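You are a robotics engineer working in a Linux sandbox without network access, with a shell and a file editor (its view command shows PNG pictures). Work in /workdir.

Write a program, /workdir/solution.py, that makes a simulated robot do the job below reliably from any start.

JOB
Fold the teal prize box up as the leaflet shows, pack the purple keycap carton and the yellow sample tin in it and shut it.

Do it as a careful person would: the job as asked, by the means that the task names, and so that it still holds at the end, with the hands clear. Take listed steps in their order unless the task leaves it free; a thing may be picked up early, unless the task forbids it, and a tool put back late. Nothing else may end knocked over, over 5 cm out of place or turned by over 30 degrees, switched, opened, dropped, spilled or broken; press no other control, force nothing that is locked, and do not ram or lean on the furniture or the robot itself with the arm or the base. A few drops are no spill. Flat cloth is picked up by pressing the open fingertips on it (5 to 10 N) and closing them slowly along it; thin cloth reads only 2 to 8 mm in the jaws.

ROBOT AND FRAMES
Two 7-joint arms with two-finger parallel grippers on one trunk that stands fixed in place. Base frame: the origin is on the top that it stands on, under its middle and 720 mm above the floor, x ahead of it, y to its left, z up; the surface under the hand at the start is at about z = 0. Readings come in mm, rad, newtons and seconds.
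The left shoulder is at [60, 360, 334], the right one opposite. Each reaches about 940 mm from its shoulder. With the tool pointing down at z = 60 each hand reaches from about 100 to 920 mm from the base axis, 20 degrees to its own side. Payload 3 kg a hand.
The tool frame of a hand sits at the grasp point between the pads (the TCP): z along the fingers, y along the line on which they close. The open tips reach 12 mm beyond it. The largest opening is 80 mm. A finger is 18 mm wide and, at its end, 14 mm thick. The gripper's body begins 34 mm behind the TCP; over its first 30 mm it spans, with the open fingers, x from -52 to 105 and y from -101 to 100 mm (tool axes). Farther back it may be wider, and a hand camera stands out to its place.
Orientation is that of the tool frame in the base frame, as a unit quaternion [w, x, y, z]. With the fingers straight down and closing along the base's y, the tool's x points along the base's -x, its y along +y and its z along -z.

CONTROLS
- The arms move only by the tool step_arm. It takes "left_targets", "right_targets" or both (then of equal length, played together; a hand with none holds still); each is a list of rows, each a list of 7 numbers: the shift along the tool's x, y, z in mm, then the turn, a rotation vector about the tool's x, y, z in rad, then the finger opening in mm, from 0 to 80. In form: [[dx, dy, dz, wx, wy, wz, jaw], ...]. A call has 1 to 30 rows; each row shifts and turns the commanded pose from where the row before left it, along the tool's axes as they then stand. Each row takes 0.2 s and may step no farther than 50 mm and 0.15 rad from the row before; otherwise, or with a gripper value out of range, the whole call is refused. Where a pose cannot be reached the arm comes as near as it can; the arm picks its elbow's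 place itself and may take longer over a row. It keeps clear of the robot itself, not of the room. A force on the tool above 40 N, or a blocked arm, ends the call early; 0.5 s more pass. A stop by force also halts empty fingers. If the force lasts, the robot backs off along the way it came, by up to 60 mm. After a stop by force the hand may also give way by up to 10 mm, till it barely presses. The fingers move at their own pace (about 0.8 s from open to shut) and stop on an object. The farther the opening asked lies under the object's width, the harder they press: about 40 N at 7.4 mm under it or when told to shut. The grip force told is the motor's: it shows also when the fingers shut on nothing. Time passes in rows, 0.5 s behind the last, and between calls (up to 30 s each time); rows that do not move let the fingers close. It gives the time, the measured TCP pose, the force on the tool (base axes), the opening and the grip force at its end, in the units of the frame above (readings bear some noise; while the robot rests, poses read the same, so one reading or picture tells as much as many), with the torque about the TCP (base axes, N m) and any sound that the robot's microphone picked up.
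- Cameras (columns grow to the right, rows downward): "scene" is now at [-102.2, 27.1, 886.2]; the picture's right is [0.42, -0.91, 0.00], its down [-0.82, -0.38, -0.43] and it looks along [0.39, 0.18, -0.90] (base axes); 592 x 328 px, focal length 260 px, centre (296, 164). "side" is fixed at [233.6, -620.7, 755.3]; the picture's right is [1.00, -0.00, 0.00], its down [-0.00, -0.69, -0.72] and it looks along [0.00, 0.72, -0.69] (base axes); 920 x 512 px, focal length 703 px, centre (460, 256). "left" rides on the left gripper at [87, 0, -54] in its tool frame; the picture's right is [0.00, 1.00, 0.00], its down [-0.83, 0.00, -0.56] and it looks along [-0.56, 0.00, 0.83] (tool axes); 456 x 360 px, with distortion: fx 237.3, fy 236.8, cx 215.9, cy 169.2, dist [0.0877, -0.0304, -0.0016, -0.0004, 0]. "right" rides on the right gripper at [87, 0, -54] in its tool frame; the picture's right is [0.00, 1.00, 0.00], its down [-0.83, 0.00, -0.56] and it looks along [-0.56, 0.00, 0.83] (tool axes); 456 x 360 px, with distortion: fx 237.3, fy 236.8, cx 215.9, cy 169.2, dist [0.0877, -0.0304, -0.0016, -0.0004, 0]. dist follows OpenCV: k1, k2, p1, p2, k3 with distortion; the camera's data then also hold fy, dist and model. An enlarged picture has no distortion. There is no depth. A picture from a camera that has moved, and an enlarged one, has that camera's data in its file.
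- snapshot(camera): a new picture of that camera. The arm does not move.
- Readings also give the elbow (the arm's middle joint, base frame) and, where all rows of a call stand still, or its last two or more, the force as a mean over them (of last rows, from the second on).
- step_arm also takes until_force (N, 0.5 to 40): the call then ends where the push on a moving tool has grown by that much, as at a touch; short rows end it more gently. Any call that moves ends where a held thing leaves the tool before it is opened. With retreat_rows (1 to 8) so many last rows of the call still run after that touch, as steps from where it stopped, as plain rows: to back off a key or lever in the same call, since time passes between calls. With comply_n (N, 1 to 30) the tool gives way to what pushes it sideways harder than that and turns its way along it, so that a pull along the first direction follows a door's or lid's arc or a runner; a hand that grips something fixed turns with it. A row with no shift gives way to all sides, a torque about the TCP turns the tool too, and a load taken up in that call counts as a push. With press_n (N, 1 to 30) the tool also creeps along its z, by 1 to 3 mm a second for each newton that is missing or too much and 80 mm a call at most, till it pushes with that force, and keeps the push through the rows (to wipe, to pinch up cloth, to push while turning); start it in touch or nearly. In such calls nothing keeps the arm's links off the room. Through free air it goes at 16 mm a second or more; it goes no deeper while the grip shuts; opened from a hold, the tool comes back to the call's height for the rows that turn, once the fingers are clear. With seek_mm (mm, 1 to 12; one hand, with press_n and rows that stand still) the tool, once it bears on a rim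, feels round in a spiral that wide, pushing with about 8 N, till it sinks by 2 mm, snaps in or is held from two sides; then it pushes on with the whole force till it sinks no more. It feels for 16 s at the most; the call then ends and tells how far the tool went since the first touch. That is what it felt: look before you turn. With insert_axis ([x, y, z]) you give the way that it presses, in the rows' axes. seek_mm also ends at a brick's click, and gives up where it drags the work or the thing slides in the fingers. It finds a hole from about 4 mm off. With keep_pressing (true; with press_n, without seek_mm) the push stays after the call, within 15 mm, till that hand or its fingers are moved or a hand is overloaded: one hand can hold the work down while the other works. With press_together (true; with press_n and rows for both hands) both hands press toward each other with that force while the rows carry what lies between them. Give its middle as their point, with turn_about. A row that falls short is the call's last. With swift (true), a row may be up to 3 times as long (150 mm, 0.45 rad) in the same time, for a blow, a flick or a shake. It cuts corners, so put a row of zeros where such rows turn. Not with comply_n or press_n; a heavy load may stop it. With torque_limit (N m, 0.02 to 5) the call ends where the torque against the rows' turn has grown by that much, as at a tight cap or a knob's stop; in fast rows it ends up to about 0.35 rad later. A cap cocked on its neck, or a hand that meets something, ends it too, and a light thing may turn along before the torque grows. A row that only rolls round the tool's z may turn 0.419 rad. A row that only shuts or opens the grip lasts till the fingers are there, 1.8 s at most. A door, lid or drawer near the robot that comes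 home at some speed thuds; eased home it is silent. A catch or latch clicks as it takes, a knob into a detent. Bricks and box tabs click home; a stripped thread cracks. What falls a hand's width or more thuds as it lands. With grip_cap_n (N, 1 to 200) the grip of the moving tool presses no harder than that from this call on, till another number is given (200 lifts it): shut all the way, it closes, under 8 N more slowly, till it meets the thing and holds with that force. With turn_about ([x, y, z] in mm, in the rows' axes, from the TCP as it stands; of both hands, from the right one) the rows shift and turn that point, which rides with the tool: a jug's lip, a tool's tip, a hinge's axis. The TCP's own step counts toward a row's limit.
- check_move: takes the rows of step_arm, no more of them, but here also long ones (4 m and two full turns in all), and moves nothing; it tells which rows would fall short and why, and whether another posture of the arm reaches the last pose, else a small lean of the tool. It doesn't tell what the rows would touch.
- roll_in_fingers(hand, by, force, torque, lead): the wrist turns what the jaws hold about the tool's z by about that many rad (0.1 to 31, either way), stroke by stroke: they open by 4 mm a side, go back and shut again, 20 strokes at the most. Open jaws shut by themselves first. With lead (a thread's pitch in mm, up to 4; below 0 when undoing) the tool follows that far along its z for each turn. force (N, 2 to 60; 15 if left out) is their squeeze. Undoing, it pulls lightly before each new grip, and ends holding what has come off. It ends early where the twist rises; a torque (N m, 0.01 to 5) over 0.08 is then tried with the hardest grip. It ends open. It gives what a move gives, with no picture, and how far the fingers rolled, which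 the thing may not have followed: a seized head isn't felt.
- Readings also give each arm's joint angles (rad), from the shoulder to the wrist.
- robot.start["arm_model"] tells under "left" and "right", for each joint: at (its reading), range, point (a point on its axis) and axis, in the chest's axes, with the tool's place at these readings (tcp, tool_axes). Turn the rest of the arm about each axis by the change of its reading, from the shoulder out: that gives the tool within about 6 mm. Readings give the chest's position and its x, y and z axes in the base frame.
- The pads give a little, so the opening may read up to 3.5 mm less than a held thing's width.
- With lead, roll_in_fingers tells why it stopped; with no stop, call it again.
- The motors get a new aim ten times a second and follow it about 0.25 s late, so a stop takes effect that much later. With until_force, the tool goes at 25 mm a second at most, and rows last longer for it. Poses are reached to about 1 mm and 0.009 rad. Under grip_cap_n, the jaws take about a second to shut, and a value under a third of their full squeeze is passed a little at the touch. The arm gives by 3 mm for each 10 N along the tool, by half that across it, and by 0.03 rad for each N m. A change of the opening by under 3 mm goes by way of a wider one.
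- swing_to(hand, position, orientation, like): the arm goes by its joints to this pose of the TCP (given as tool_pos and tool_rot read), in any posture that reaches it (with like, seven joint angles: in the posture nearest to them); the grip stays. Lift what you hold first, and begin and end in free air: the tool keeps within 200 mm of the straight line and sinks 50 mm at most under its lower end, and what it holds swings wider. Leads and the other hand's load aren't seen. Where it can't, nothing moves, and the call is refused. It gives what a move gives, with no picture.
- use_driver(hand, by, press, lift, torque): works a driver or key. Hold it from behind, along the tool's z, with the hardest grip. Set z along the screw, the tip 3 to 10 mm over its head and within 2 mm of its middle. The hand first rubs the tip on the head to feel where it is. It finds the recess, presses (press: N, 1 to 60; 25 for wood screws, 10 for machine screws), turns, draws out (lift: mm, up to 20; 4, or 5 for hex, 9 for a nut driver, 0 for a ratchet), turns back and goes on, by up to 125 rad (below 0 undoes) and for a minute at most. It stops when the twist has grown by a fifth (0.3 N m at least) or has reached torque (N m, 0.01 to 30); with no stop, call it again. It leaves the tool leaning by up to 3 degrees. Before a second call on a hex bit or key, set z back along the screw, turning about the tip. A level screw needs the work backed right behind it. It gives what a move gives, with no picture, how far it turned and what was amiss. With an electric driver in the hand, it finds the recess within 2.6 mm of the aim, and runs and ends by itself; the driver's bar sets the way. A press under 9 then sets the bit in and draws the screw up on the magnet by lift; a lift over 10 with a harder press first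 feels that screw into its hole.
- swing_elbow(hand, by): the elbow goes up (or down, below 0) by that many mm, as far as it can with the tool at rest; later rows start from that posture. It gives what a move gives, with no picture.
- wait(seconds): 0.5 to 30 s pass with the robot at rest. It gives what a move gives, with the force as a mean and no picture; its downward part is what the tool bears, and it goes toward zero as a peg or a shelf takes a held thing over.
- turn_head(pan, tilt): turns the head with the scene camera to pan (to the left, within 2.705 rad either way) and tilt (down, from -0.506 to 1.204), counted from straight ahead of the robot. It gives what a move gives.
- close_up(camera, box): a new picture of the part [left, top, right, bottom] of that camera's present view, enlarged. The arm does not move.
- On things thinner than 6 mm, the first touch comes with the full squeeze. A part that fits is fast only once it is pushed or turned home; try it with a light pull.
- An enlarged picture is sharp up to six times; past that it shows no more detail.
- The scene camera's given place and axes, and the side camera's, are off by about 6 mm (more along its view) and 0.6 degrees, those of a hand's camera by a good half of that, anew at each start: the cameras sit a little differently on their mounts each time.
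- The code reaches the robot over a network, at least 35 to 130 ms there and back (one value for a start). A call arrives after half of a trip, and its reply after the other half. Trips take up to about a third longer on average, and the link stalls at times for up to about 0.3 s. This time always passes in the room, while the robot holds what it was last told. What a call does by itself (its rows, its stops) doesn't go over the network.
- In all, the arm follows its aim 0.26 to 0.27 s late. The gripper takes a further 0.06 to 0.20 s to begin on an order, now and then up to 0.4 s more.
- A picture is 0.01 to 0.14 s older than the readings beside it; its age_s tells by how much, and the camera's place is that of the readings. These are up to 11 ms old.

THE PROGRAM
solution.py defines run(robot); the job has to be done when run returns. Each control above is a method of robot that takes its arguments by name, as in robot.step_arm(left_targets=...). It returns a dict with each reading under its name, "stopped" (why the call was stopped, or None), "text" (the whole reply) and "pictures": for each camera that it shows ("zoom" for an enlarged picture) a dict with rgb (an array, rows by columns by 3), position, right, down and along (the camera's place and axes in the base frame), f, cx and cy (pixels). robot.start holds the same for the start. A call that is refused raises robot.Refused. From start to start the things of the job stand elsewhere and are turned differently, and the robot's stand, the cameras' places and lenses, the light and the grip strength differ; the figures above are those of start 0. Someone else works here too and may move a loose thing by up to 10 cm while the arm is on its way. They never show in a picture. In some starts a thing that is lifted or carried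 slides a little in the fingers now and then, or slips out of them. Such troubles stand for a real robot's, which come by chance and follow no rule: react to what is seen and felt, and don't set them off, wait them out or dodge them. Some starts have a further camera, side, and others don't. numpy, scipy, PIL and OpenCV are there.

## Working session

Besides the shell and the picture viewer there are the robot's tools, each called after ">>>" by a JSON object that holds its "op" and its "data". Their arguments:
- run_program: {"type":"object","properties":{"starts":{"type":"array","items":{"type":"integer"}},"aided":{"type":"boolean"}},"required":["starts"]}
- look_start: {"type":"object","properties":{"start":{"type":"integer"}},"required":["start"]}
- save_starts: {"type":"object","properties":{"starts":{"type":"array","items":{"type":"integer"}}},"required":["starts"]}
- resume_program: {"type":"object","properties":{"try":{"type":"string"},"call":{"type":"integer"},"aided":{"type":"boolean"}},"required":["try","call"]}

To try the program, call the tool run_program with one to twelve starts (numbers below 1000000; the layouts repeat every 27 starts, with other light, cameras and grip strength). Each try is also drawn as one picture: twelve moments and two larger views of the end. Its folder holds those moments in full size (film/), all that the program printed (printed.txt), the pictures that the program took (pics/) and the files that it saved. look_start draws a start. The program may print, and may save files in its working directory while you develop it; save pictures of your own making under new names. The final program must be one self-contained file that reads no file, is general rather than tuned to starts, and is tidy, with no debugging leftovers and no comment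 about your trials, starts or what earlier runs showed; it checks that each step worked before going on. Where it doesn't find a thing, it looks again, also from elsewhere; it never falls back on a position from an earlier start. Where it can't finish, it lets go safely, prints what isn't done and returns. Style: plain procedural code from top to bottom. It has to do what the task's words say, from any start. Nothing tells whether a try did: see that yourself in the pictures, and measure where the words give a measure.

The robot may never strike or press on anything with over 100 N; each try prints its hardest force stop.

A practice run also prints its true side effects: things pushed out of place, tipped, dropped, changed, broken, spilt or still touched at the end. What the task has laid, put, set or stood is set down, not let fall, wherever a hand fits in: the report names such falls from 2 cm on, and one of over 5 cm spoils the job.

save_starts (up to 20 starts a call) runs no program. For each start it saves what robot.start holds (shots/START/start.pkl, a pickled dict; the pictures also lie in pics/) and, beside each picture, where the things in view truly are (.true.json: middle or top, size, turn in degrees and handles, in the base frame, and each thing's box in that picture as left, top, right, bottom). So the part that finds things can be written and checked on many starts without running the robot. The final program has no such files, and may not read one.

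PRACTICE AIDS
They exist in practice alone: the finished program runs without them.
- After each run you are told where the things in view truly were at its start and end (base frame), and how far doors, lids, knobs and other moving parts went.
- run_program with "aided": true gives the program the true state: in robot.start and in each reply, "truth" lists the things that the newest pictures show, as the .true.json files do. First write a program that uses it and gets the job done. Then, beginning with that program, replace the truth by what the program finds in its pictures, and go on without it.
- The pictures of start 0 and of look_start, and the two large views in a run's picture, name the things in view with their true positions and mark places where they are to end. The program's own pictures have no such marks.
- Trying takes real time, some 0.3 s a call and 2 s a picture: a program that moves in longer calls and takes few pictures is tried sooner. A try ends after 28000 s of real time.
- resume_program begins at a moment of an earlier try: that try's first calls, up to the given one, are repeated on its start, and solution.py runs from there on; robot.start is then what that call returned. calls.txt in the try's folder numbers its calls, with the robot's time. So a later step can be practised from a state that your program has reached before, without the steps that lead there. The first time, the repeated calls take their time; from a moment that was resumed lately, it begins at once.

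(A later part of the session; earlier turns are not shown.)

View /workdir/tmp/a.png

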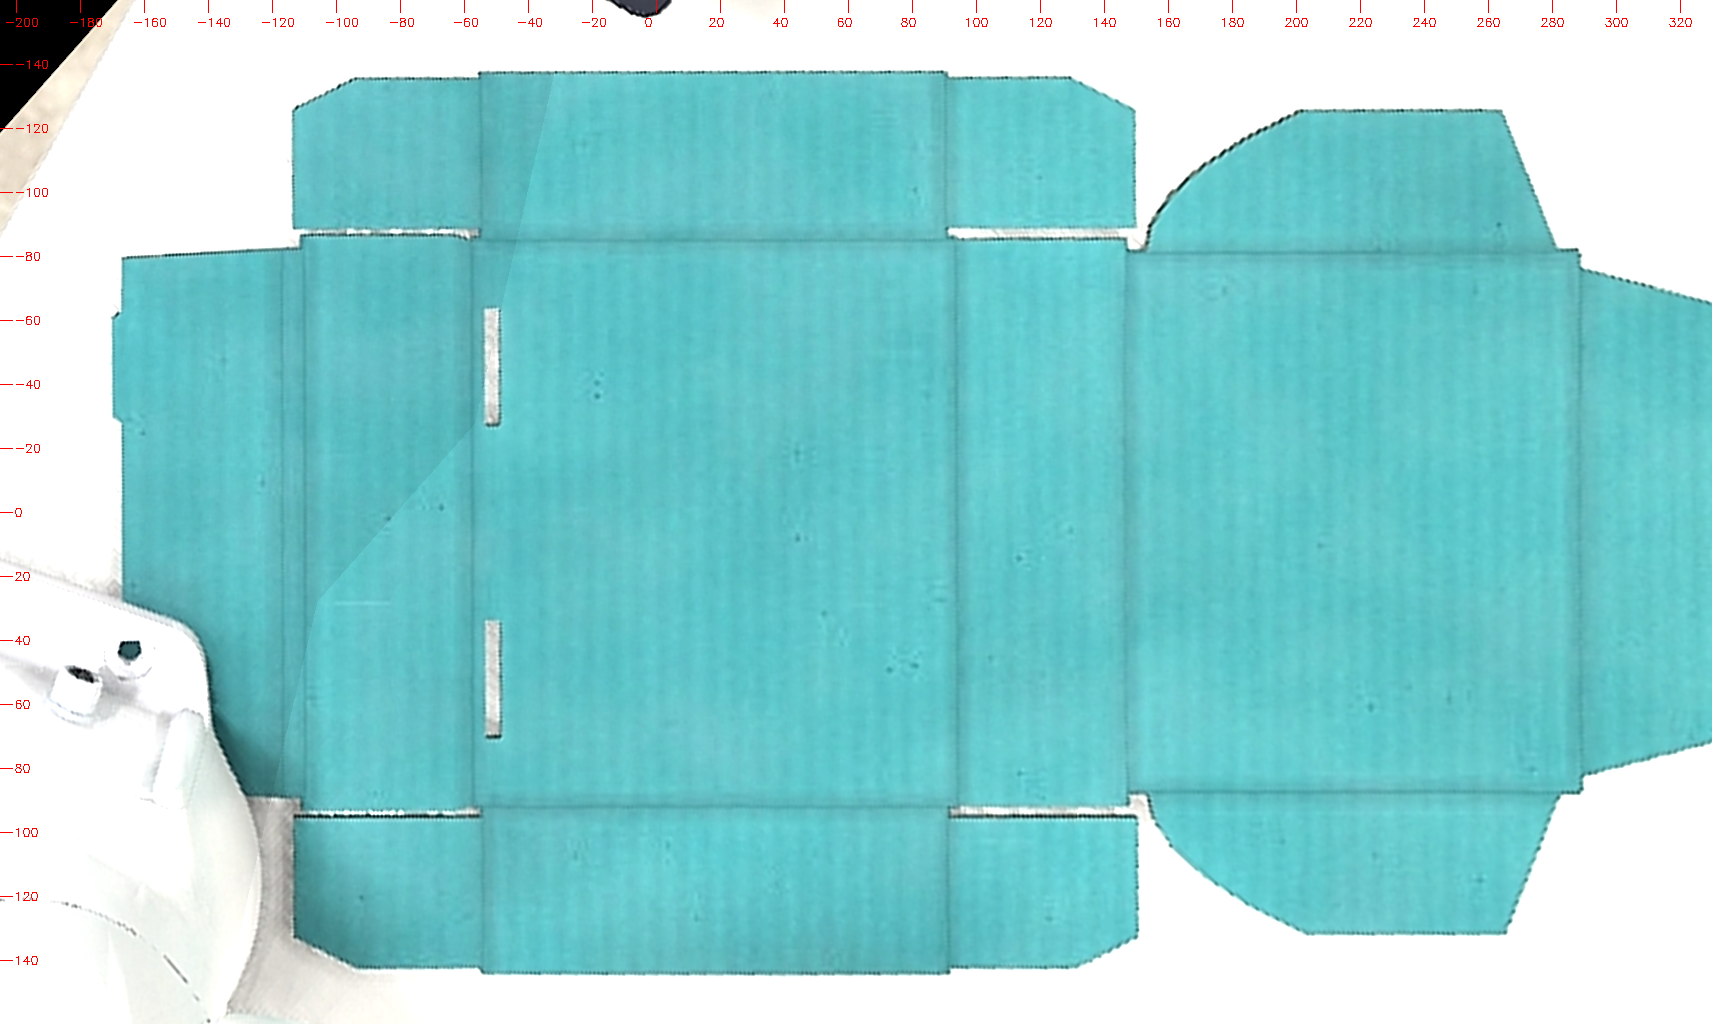

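```bash
cd /workdir; ls; cat lib0.py
```

```text
arm.py
exp.py
geo.py
k2.py
kin.py
last.sh
lg.sh
lib0.py
maps.py
mk.sh
mont.py
ov.py
pics
prim.py
runs
shots
solution.py
start0
tmp
import numpy as np, cv2, json
from scipy.spatial.transform import Rotation as Rot
np.set_printoptions(precision=1, suppress=True, linewidth=200)
S={}
LOG=open('log.txt','w')
def log(*a):
    print(*a,file=LOG,flush=True)
def A(*a): return np.array(a,float)
def unit(v):
    v=np.array(v,float); return v/np.linalg.norm(v)
def quatR(q): return Rot.from_quat([q[1],q[2],q[3],q[0]]).as_matrix()
def rot(axis,deg): return Rot.from_rotvec(unit(axis)*np.radians(deg)).as_matrix()
def frame(z,x):
    z=unit(z); x=unit(np.array(x,float)-z*(z@np.array(x,float))); return np.column_stack([x,np.cross(z,x),z])
FULL=open('full.txt','w')
def note(r):
    print(r['text'],'\n',file=FULL,flush=True)
    if 'left_tool_pos' in r: S['r']=r
    if r.get('truth'): S['truth']={t['name'].replace('teal prize box','').strip():t for t in r['truth']}
    return r
def init(robot):
    S['robot']=robot; note(robot.start)
    S['cmd']={h:meas(h) for h in ('left','right')}
    S['jaw']={h:min(80,max(0,round(robot.start[h+'_opening']))) for h in ('left','right')}
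def meas(h):
    r=S['r']; return np.array(r[h+'_tool_pos'],float),quatR(r[h+'_tool_rot'])
def force(h): return np.array(S['r'][h+'_contact_force'],float)
def rows_for(h,way,step,turn):
    p,R=S['cmd'][h]; jaw=S['jaw'][h]; out=[]
    for w in way:
        p2=p if w[0] is None else np.array(w[0],float); R2=R if w[1] is None else w[1]
        j2=jaw if len(w)<3 or w[2] is None else w[2]
        rv=Rot.from_matrix(R.T@R2).as_rotvec()
        n=int(max(1,np.ceil(np.linalg.norm(p2-p)/step-1e-6),np.ceil(np.linalg.norm(rv)/turn-1e-6)))
        for k in range(1,n+1):
            out.append((p+(p2-p)*k/n,R@Rot.from_rotvec(rv*k/n).as_matrix(),j2))
        p,R,jaw=p2,R2,j2
    return out
def rel(p,R,seq):
    rows=[]
    for p2,R2,j in seq:
        rows.append([*map(float,R.T@(p2-p)),*map(float,Rot.from_matrix(R.T@R2).as_rotvec()),float(j)]); p,R=p2,R2
    return rows
import re
def go(step=40,turn=0.13,left=None,right=None,quiet=False,**kw):
    seqs={h:rows_for(h,w,step,turn) for h,w in (('left',left),('right',right)) if w}
    n=max(len(s) for s in seqs.values())
    for h in seqs: seqs[h]+= [seqs[h][-1]]*(n-len(seqs[h]))
    for i in range(0,n,30):
        a={h+'_targets':rel(*S['cmd'][h],s[i:i+30]) for h,s in seqs.items()}
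        r=note(S['robot'].step_arm(**a,**kw))
        short=[l for l in r['text'].split('\n') if 'out of reach' in l]
        for h,s in seqs.items():
            path=[S['cmd'][h]]+s[i:i+30]
            e=path[-1]; m=meas(h); S['jaw'][h]=e[2]
            k=re.search(r'row (\d+)',str(r['stopped'])+' '.join(short))
            if k:
                k=int(k.group(1)); a0,a1=path[max(k-1,0)],path[min(k,len(path)-1)]
                d=a1[0]-a0[0]
                e=(a0[0]+d*((m[0]-a0[0])@d)/(d@d) if d@d>1e-6 else a0[0], a1[1] if np.allclose(a0[1],a1[1]) else m[1])
                if short or 'line' not in str(r['stopped']): e=m
            elif kw.get('comply_n'): e=m
            elif kw.get('press_n'):
                z=e[1]@unit(kw.get('insert_axis',[0,0,1])); e=(e[0]+z*((m[0]-e[0])@z),e[1])
            S['cmd'][h]=(e[0],e[1])
            Bt=S.get('B',np.eye(3)).T
            extra=[l[:150] for l in r['text'].split('\n') if l and not l.startswith(('left_','right_','chest','head','t:','stopped','stops so','left joints','right joints'))]
            if not quiet or extra or r['stopped']: log(f"t{r['t']:.0f} {h[0]}",Bt@(m[0]-S.get('c',0)),'e',Bt@(m[0]-e[0]),'%.3f'%Rot.from_matrix(e[1].T@m[1]).magnitude(),'F',Bt@force(h),'j',r[h+'_opening'],r[h+'_grip_force'],'STOP '+str(r['stopped'])[11:85] if r['stopped'] else '',extra or '')
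        if r['stopped'] or short: break
    return r
def mv(h,p=None,R=None,jaw=None,**kw): return go(**{h:[(p,R,jaw)]},**kw)
def snap(cam):
    r=note(S['robot'].snapshot(camera=cam)); return r['pictures'][cam]
def zoom(cam,box):
    H,W={'side':(512,920),'scene':(328,592)}.get(cam,(360,456))
    box=np.array(box,float); box[[0,2]]+=max(0,-box[0])-max(0,box[2]-W); box[[1,3]]+=max(0,-box[1])-max(0,box[3]-H)
    box=np.clip(box,0,[W,H,W,H])
    r=note(S['robot'].close_up(camera=cam,box=[float(b) for b in box])); return r['pictures']['zoom']
def proj(p,X):
    d=np.array(X,float)-p['position']; z=d@p['along']
    return p['cx']+p['f']*(d@p['right'])/z, p['cy']+p['f']*(d@p['down'])/z
def truebox():
    b=S['truth']['']; return A(b['centre'][0],b['centre'][1],0), rot([0,0,1],b['yaw'])
def angles():
    return ' '.join(f"{''.join(w[0] for w in n.split()).upper()}={t['now']:.0f}" for n,t in sorted(S['truth'].items()) if 'now' in t and abs(t['now'])>0.4)+' box '+str([S['truth'].get('',{}).get(k) for k in ('centre','yaw','tilt')])
def look(cam='scene',P=None,w=70):
    p=snap(cam) if P is None or cam not in S.get('cams',{}) else S['cams'][cam]
    if P is not None:
        S.setdefault('cams',{})[cam]=p
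        u,v=proj(p,P); zoom(cam,[u-w,v-w*0.556,u+w,v+w*0.556])
    log('   LOOK',angles())
def still(h,n=5): return go(**{h:[(None,None)]*n})
def mvs(h,p=None,R=None,jaw=None,n=4,**kw): return go(**{h:[(p,R,jaw)]+[(None,None)]*n},**kw)
def BP(u,v,z=0): return S['c']+S['B']@A(u,v,z)
def BV(u,v,z=0): return S['B']@A(u,v,z)
def retruth(cam='side'):
    p=snap(cam); S.setdefault('cams',{})[cam]=p
    if '' not in S['truth']: snap('scene')
    setbox(); log('   TRUE',angles())
def setbox(): S['c'],S['B']=truebox()
```

```bash
cd /workdir; cat prim.py; cat k2.py; cat exp.py; cat mk.sh lg.sh last.sh
```

```text
UP=A(0,0,1)
def tool(xdir,lean=(0,0)):
    R=frame([0,0,-1],xdir); l=A(lean[0],lean[1],0); n=np.linalg.norm(l)
    return R if n<1e-6 else rot(np.cross(UP,l),n)@R
def corners(R,jaw=0): return np.array([[x,y,12.2] for x in(-8.6,8.6) for y in(-14.5-jaw/2,14.5+jaw/2)])@R.T
def tipat(P,R,d=None,jaw=0):
    C=corners(R,jaw); o=C.mean(0); o[2]=C[:,2].min()
    if d is not None: o=o+d*((C-o)@d).max()
    return np.array(P,float)-o
def ang(t=''): log('      ',t,angles())
def lift(h,z=130):
    p,R=S['cmd'][h]
    if p[2]<z-1: go(**{h:[(p+UP*4,None),(p+UP*14,None),([p[0],p[1],max(z,p[2]+14)],None)]},quiet=True)
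def travel(h,p,R,jaw=None,z=130):
    lift(h,z); p=np.array(p,float)
    go(**{h:[([p[0],p[1],max(z,p[2]+30)],R,jaw),(p+UP*30,R),(p+UP*20,R)]},quiet=True)
    m=meas(h)
    if np.linalg.norm(m[0]-S['cmd'][h][0])>1.6: S['cmd'][h]=m
    go(**{h:[(p+UP*10,R),(p+UP*3,R),(p,R)]},quiet=True)
def hold(h,P,R,jaw=78,N=28,keep=True):
    travel(h,tipat(P+A(0,0,4),R,jaw=jaw),R,jaw)
    mv(h,tipat(P-A(0,0,4),R,jaw=jaw),step=0.8,until_force=3,quiet=True)
    go(**{h:[(None,None)]*6},press_n=N,insert_axis=list(R.T@-UP),**({'keep_pressing':True} if keep else {}))
def arc(H,o,r,t,lap,pre=0):
    t=np.radians(t); e=o*np.cos(t)+UP*np.sin(t); n=o*np.sin(t)-UP*np.cos(t)
    return H+e*(r-pre)+1.5*n-UP*lap if t<=np.pi/2 else H+e*(r-lap)+1.5*n
def edge(h,H,o,r,R,gap=5,hover=1.2):
    travel(h,tipat(H+o*(r+gap)+UP*2.5,R,-o),R,0)
    mv(h,tipat(H+o*(r+gap)-UP*6,R,-o),step=0.7,until_force=2,quiet=True)
    z0=meas(h)[0][2]
    p=S['cmd'][h][0].copy(); p[2]=z0+hover
    go(**{h:[(p,None),(p-o*1,None),(None,None)]})
    p[2]+=np.clip(z0+hover-meas(h)[0][2],-1,1)
    mv(h,p-o*(gap+6),step=0.7,until_force=2)
    e=meas(h)[0]; nom=tipat(H+o*r,R,-o); log('   edge off',(e-nom)@o,'height',e[2]-z0)
    return H+o*((e-nom)@o),z0
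def fold(h,H,o,r,R,peak,pre=3,t1=45,lap=13,lap2=17):
    H,z0=edge(h,H,o,r,R)
    p0=S['cmd'][h][0].copy(); p0[2]+=np.clip(z0+0.8-meas(h)[0][2],-1,0.5)
    go(**{h:[(p0-o*pre*k/3,None) for k in (1,2,3,3)]})
    for ts in ([1,2.5,5,8,11,15],np.linspace(19,t1,8)):
        go(**{h:[(p0+arc(H,o,r,t,0,pre+t*0.02)-arc(H,o,r,0,0),None) for t in ts]}); ang()
    rest=0.65*(t1-16)
    go(**{h:[(tipat(arc(H,o,r,t,0)+o*(t1-t)*0.15,R,-o),None) for t in np.linspace(t1,rest,5)]+[(tipat(arc(H,o,r,rest,lap)+o*4,R,-o),None)]},step=5); ang()
    go(**{h:[(tipat(arc(H,o,r,rest,lap)-o*1,R,-o),None)]+[(tipat(arc(H,o,r,t,lap)-o*2,R,-o),None) for t in np.arange(rest+3,52,4)]},step=4); ang()
    go(**{h:[(tipat(arc(H,o,r,t,np.interp(t,[52,90],[lap,lap2]))-o*np.interp(t,[52,80],[2,0]),R,-o),None) for t in np.arange(56,91,5)]}); ang()
    go(**{h:[(tipat(arc(H,o,r,t,lap2),R,-o),None) for t in [*np.arange(96,peak,6),peak]]}); ang()
    go(**{h:[(tipat(arc(H,o,r,t,lap2),R,-o),None) for t in np.linspace(peak,92,5)]+[(tipat(arc(H,o,r,90,lap2)+o*24,R,-o),None)]},step=10); ang()

def carry(h,sgn,v,R,way,jaw=44):
    travel(h,BP(sgn*97,v,70),R,jaw)
    mv(h,BP(sgn*97,v,40),step=10,quiet=True)
    go(**{h:[(None,None,0)]*5},grip_cap_n=25); ang('pinched')
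    c=S['c']+BV(sgn*7.5,0); B=S['B']; p=S['cmd'][h][0]+UP*3; w=[(p,R)]
    for x,y,yaw in way:
        B2=rot(UP,yaw); w.append((A(x,y,0)+B2@B.T@(p-c),B2@B.T@R))
    go(**{h:w+[(w[-1][0]-UP*2.5,None),(None,None)]},step=15,turn=0.08); ang('carried')
    go(**{h:[(None,None,jaw)]*4},grip_cap_n=200,quiet=True); lift(h); ang('let go')
import numpy as np
from scipy.spatial.transform import Rotation
UP = np.array([0., 0., 1.])
MIRROR = {'right': np.array([1., 1., 1.]), 'left': np.array([1., -1., 1.])}
SHOULDER = np.array([60., -360., 334.])
LOW = np.array([-2.862, -1.728, -2.862, 0.105, -2.862, -0.576, -3.648])
HIGH = np.array([2.862, 1.728, 2.862, 3.037, 2.862, 3.124, 2.077])
LINKS = np.array([[0, 0, 0], [0, 0, 0], [82.5, 0, 316], [-82.5, 0, 384], [0, 0, 0], [-88, 0, 107], [0, 0, 100.]])
BALLS = [np.array(b, float) for b in (
    [(0, -70, 0, 62), (0, -15, 0, 62)],
    [(0, 70, 0, 62), (0, 0, 105, 60), (0, 0, 170, 60)],
    [(0, 0, 230, 60), (40, 25, 280, 56), (82, 55, 316, 56)],
    [(0, -55, 0, 56), (-45, -20, 50, 58), (-82, 0, 105, 58)],
    [(0, 0, -220, 57), (0, 35, -165, 48), (0, 70, -110, 40), (0, 82, -58, 40), (0, 80, 0, 50), (0, 30, 0, 50)],
    [(0, -8, 0, 48), (-45, 0, 0, 48), (-86, 0, -36, 47), (-88, 0, 20, 47)],
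    [(0, 0, -38, 48), (0, 0, 5, 46), (0, -70, 40, 38), (0, -30, 38, 38), (0, 30, 38, 38), (0, 70, 40, 38),
     (90, 0, 40, 27), (55, 0, 12, 24), (-41, 0, 38, 25), (0, -22, 82, 24), (0, 22, 82, 24), (0, 0, 100, 15)])]
RADII = np.concatenate([b[:, 3] for b in BALLS])


def spin(R, a, about_z):
    c, s = np.cos(a)[..., None], np.sin(a)[..., None]
    x, y, z = R[..., 0], R[..., 1], R[..., 2]
    return np.stack([c * x + s * y, c * y - s * x, z] if about_z else [c * x - s * z, y, c * z + s * x], -1)


def chain(hand, q):
    m = MIRROR[hand]
    R = np.broadcast_to(np.eye(3), q.shape[:-1] + (3, 3))
    p = np.broadcast_to(SHOULDER, q.shape[:-1] + (3,))
    joints, axes, balls = [], [], []
    for i in range(7):
        joints.append(p)
        axes.append(R[..., 1 if i % 2 else 2])
        R = spin(R, q[..., i], i % 2 == 0)
        balls.append(p[..., None, :] + BALLS[i][:, :3] @ R.swapaxes(-1, -2))
        p = p + R @ LINKS[i]
    axes = np.stack(axes, -2) * m
    lever = (p[..., None, :] - np.stack(joints, -2)) * m / 1000
    jac = np.concatenate([np.cross(axes, lever), axes], -1).swapaxes(-1, -2) * m[1]
    return p * m, R * m * m[:, None], np.concatenate(balls, -2) * m, jac


def posture(hand, p, R, twist):
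    m = MIRROR[hand]
    R = R * m * m[:, None]
    d = p * m - 207 * R[..., 2] - SHOULDER
    q7 = np.arctan2((d * R[..., 1]).sum(-1), -(d * R[..., 0]).sum(-1)) + twist
    q7 = (q7 + 1.25 * np.pi) % (2 * np.pi) - 1.25 * np.pi
    R6 = spin(R, -q7, True)
    w = np.einsum('...i,...ij->...j', d + 88 * R6[..., 0], R6)
    bend = ((w * w).sum(-1) - 326.59 ** 2 - 392.76 ** 2) / (2 * 326.59 * 392.76)
    q4 = 0.467 + np.arccos(np.clip(bend, -1, 1))
    wx = 82.5 * np.cos(q4) - 316 * np.sin(q4) - 82.5
    wz = 82.5 * np.sin(q4) + 316 * np.cos(q4) + 384
    q5 = np.arcsin(np.clip(-w[..., 1] / wx, -1, 1))
    q6 = (np.arctan2(np.cos(q5) * wx, wz) - np.arctan2(w[..., 0], w[..., 2]) + 2) % (2 * np.pi) - 2
    R3 = spin(spin(spin(R6, -q6, False), -q5, True), -q4, False)
    options = [np.stack([np.arctan2(s * R3[..., 1, 2], s * R3[..., 0, 2]), s * np.arccos(np.clip(R3[..., 2, 2], -1, 1)),
                         np.arctan2(s * R3[..., 2, 1], -s * R3[..., 2, 0]), q4, q5, q6, q7], -1) for s in (1, -1)]
    wound = [np.abs(o[..., [0, 2]]).max(-1) for o in options]
    q = np.where((wound[0] <= wound[1])[..., None], *options)
    return np.where(((np.abs(bend) < 0.97) & (np.abs(q5) < 1.4))[..., None], q, 9.)


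def slack(q):
    return np.minimum(q - LOW, HIGH - q).min(-1)


def follow(hand, q, p, R):
    for _ in range(3):
        p0, R0, _, jac = chain(hand, q)
        E = R @ R0.swapaxes(-1, -2)
        turn = 0.5 * np.stack([E[..., 2, 1] - E[..., 1, 2], E[..., 0, 2] - E[..., 2, 0], E[..., 1, 0] - E[..., 0, 1]], -1)
        error = np.concatenate([(p - p0) / 1000, turn], -1)[..., None]
        q = q + (jac.swapaxes(-1, -2) @ np.linalg.solve(jac @ jac.swapaxes(-1, -2) + 1e-5 * np.eye(6), error))[..., 0]
    return q
def run(robot):
    init(robot); setbox(); log(angles())
    go(left=[([350,560,330],None)],right=[([350,-560,330],None)],quiet=True)
    robot.turn_head(pan=-0.2,tilt=1.1)
    p=snap('scene')
    for v in (-140,-20,100,240):
        u0,v0=proj(p,BP(0,v,3)); zoom('scene',[u0-55,v0-30.5,u0+55,v0+30.5])
#!/bin/sh
cat lib0.py $@ > solution.py
#!/bin/sh
cat $(./last.sh)/log.txt | grep -v "changed by as" | sed 's/the force on the tool passed its limit.*/FORCE40/; s/ hand out of reach, approached as far as the arm can//' | cut -c1-${1:-150}
#!/bin/sh
ls -d runs/* | tail -${1:-1} | head -1
```

View /workdir/start0/pics/000_side.png

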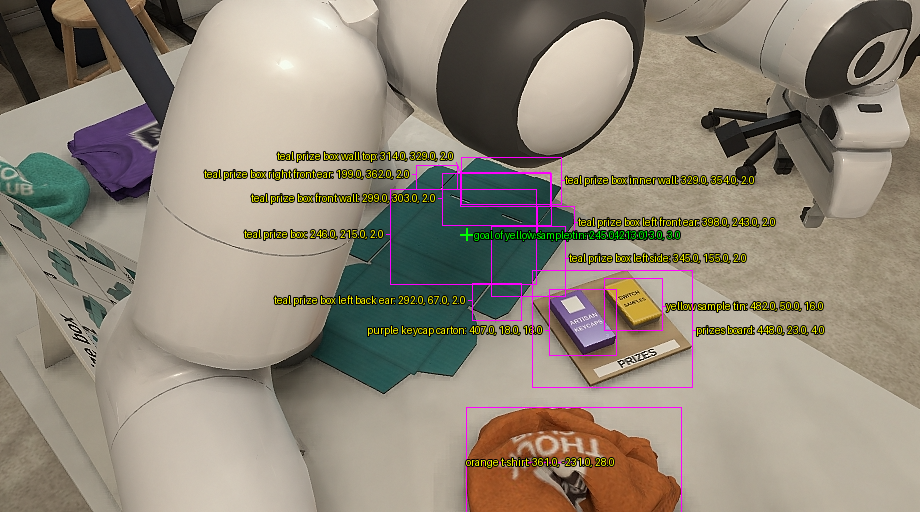

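View /workdir/tmp/maps.png

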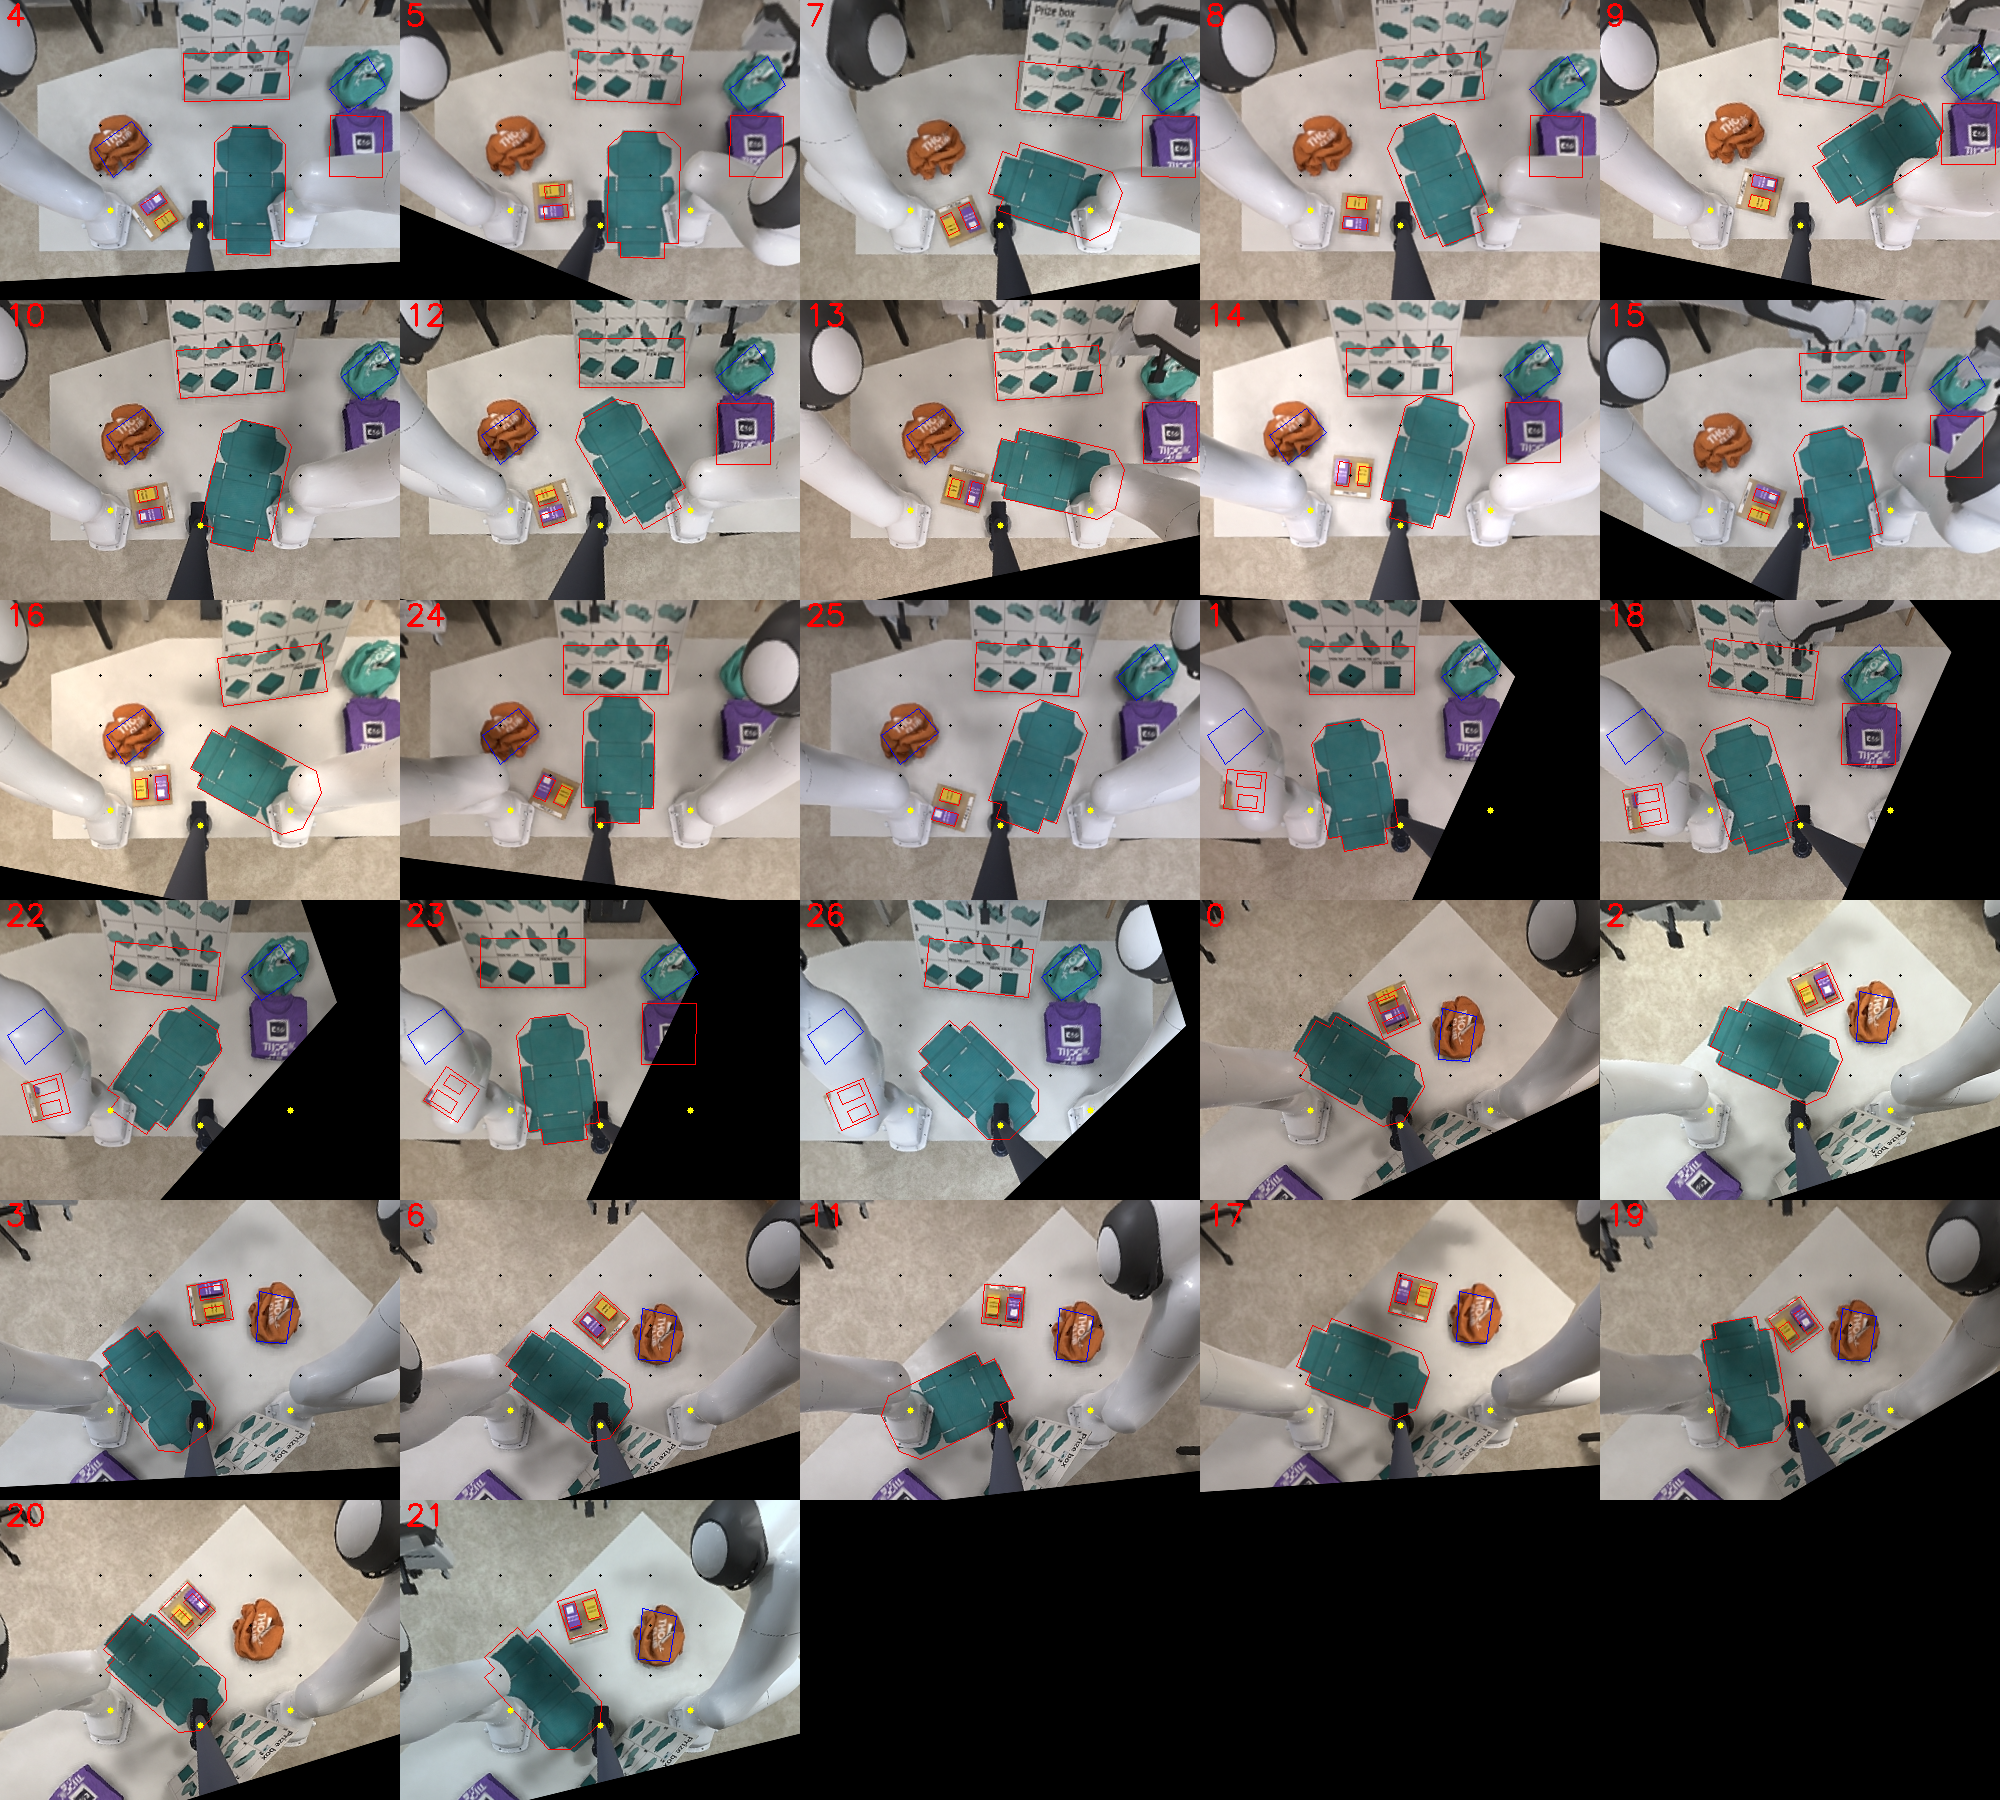

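```bash
cd /workdir; ls runs; ls tmp | head -80; cat shots/0/pics/*scene*.true.json | head -c 5000; ls shots/0/pics; cat maps.py
```

```text
003_start22
004_start22
005_start22
006_start24
007_start24
008_start11
009_start24
010_start24
011_start24
012_start24
013_start24
014_start24
015_start24
016_start11
017_start23
018_start23
019_start23
020_start23
021_start23
022_start24
023_start12
a.png
maps.png
scenes0.png
scenes1.png
scenes2.png
{"time_s": 0.0, "things": [{"name": "teal prize box", "centre": [246.0, 215.0, 2.0], "size": [179.0, 153.0, 3.0], "yaw": 149.0, "tilt": 0, "foot_top_z": [0.0, 3.0], "box": [260, 139, 322, 195]}, {"name": "purple keycap carton", "centre": [407.0, 18.0, 16.0], "size": [50.0, 95.0, 17.0], "yaw": 23.0, "tilt": 0, "foot_top_z": [7.0, 24.0], "box": [344, 142, 370, 157]}, {"name": "teal prize box inside", "top": [245.0, 213.0, 3.0], "size": [152.0, 116.0], "yaw": 149.0}, {"name": "yellow sample tin", "centre": [482.0, 50.0, 16.0], "size": [48.0, 78.0, 17.0], "yaw": 23.0, "tilt": 0, "foot_top_z": [7.0, 24.0], "box": [345, 125, 366, 137]}, {"name": "prizes board", "centre": [448.0, 23.0, 4.0], "size": [160.0, 160.0, 7.0], "yaw": 23.0, "tilt": 0, "foot_top_z": [0.0, 7.0], "box": [337, 124, 381, 162]}, {"name": "teal prize box inner wall", "centre": [329.0, 354.0, 2.0], "handles": [[339.0, 370.0, 2.0]], "moves": "turns", "axis": [0.86, -0.51, 0.0], "pivot": [316.0, 332.0, 2.0], "now": -0.0, "shut_open": [90.0, 0.0], "box": [247, 120, 291, 149]}, {"name": "teal prize box wall top", "centre": [314.0, 329.0, 2.0], "moves": "turns", "axis": [0.86, -0.51, 0.0], "pivot": [312.0, 326.0, 2.0], "now": -0.0, "shut_open": [90.0, 0.0], "box": [253, 129, 291, 151]}, {"name": "teal prize box left front ear", "centre": [398.0, 243.0, 2.0], "handles": [[400.0,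 268.0, 2.0]], "moves": "turns", "axis": [0.86, -0.51, 0.0], "pivot": [383.0, 217.0, 2.0], "now": -0.0, "shut_open": [90.0, 0.0], "box": [292, 124, 311, 139]}, {"name": "teal prize box front wall", "centre": [299.0, 303.0, 2.0], "moves": "turns", "axis": [0.86, -0.51, 0.0], "pivot": [285.0, 280.0, 2.0], "now": -0.0, "shut_open": [90.0, 0.0], "box": [253, 129, 299, 162]}, {"name": "teal prize box left side", "centre": [345.0, 155.0, 2.0], "moves": "turns", "axis": [-0.51, -0.86, 0.0], "pivot": [322.0, 169.0, 2.0], "now": -0.0, "shut_open": [90.0, 0.0], "box": [300, 134, 334, 169]}, {"name": "orange t-shirt", "centre": [361.0, -231.0, 28.0], "corners": [[264.0, -155.0, 16.0], [254.0, -276.0, 19.0], [435.0, -304.0, 23.0], [465.0, -169.0, 12.0]], "top_z": 94.0, "box": [387, 157, 448, 220]}, {"name": "teal prize box left back ear", "centre": [292.0, 67.0, 2.0], "handles": [[272.0, 53.0, 2.0]], "moves": "turns", "axis": [-0.86, 0.51, 0.0], "pivot": [308.0, 92.0, 2.0], "now": 0.0, "shut_open": [90.0, 0.0], "box": [323, 162, 341, 181]}, {"name": "teal prize box right front ear", "centre": [199.0, 362.0, 2.0], "handles": [[214.0, 379.0, 2.0]], "moves": "turns", "axis": [0.86, -0.51, 0.0], "pivot": [183.0, 337.0, 2.0], "now": -0.0, "shut_open": [90.0, 0.0], "box": [249, 154, 259, 169]}]}000_left.json
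000_left.png
000_left.true.json
000_right.json
000_right.png
000_right.true.json
000_scene.json
000_scene.png
000_scene.true.json
000_side.json
000_side.png
000_side.true.json
import json, numpy as np, cv2, pickle
ims=[]
for s in range(27):
    d=pickle.load(open(f'shots/{s}/start.pkl','rb'))
    p=d['pictures']['scene']
    k=4.0
    xs=900-np.arange(300)*k; ys=800-np.arange(400)*k
    X=np.stack(np.broadcast_arrays(xs[:,None],ys[None,:],0.),-1)-p['position']
    z=X@p['along']; u=p['cx']+p['f']*(X@p['right'])/z; v=p['cy']+p['f']*(X@p['down'])/z
    im=cv2.remap(p['rgb'][:,:,::-1].copy(),u.astype('f4'),v.astype('f4'),1)
    px=lambda x,y:(int((800-y)/k),int((900-x)/k))
    th={}
    for c in ['scene','side','left','right']:
        for t in json.load(open(f'shots/{s}/pics/000_{c}.true.json'))['things']: th[t['name']]=t
    for n,t in th.items():
        if 'yaw' in t and 'centre' in t:
            a=np.radians(t['yaw']);R=np.array([[np.cos(a),-np.sin(a)],[np.sin(a),np.cos(a)]])
            q=np.array([[-1,-1],[1,-1],[1,1],[-1,1]])*np.array(t['size'][:2])/2
            if n=='teal prize box': q=np.array([[-88,-190],[88,-190],[88,-130],[143,-130],[143,255],[80,316],[-80,316],[-143,255],[-143,-130],[-88,-130]])
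            cv2.polylines(im,[np.array([px(*w) for w in q@R.T+t['centre'][:2]])],True,(0,0,255),1)
        if 'corners' in t: cv2.polylines(im,[np.array([px(*w[:2]) for w in t['corners']])],True,(255,0,0),1)
    for y in (-360,0,360): cv2.circle(im,px(60 if y else 0,y),3,(0,255,255),-1)
    for x in (200,400,600):
        for y in (-400,-200,0,200,400): cv2.circle(im,px(x,y),1,(0,0,0),-1)
    cv2.putText(im,str(s),(5,25),0,1,(0,0,255),2); ims.append(im)
order=[4,5,7,8,9,10,12,13,14,15,16,24,25,1,18,22,23,26,0,2,3,6,11,17,19,20,21]
I=[ims[i] for i in order]+[ims[0]*0]*3
cv2.imwrite('tmp/maps.png',np.vstack([np.hstack(I[r*5:r*5+5]) for r in range(6)]))
```

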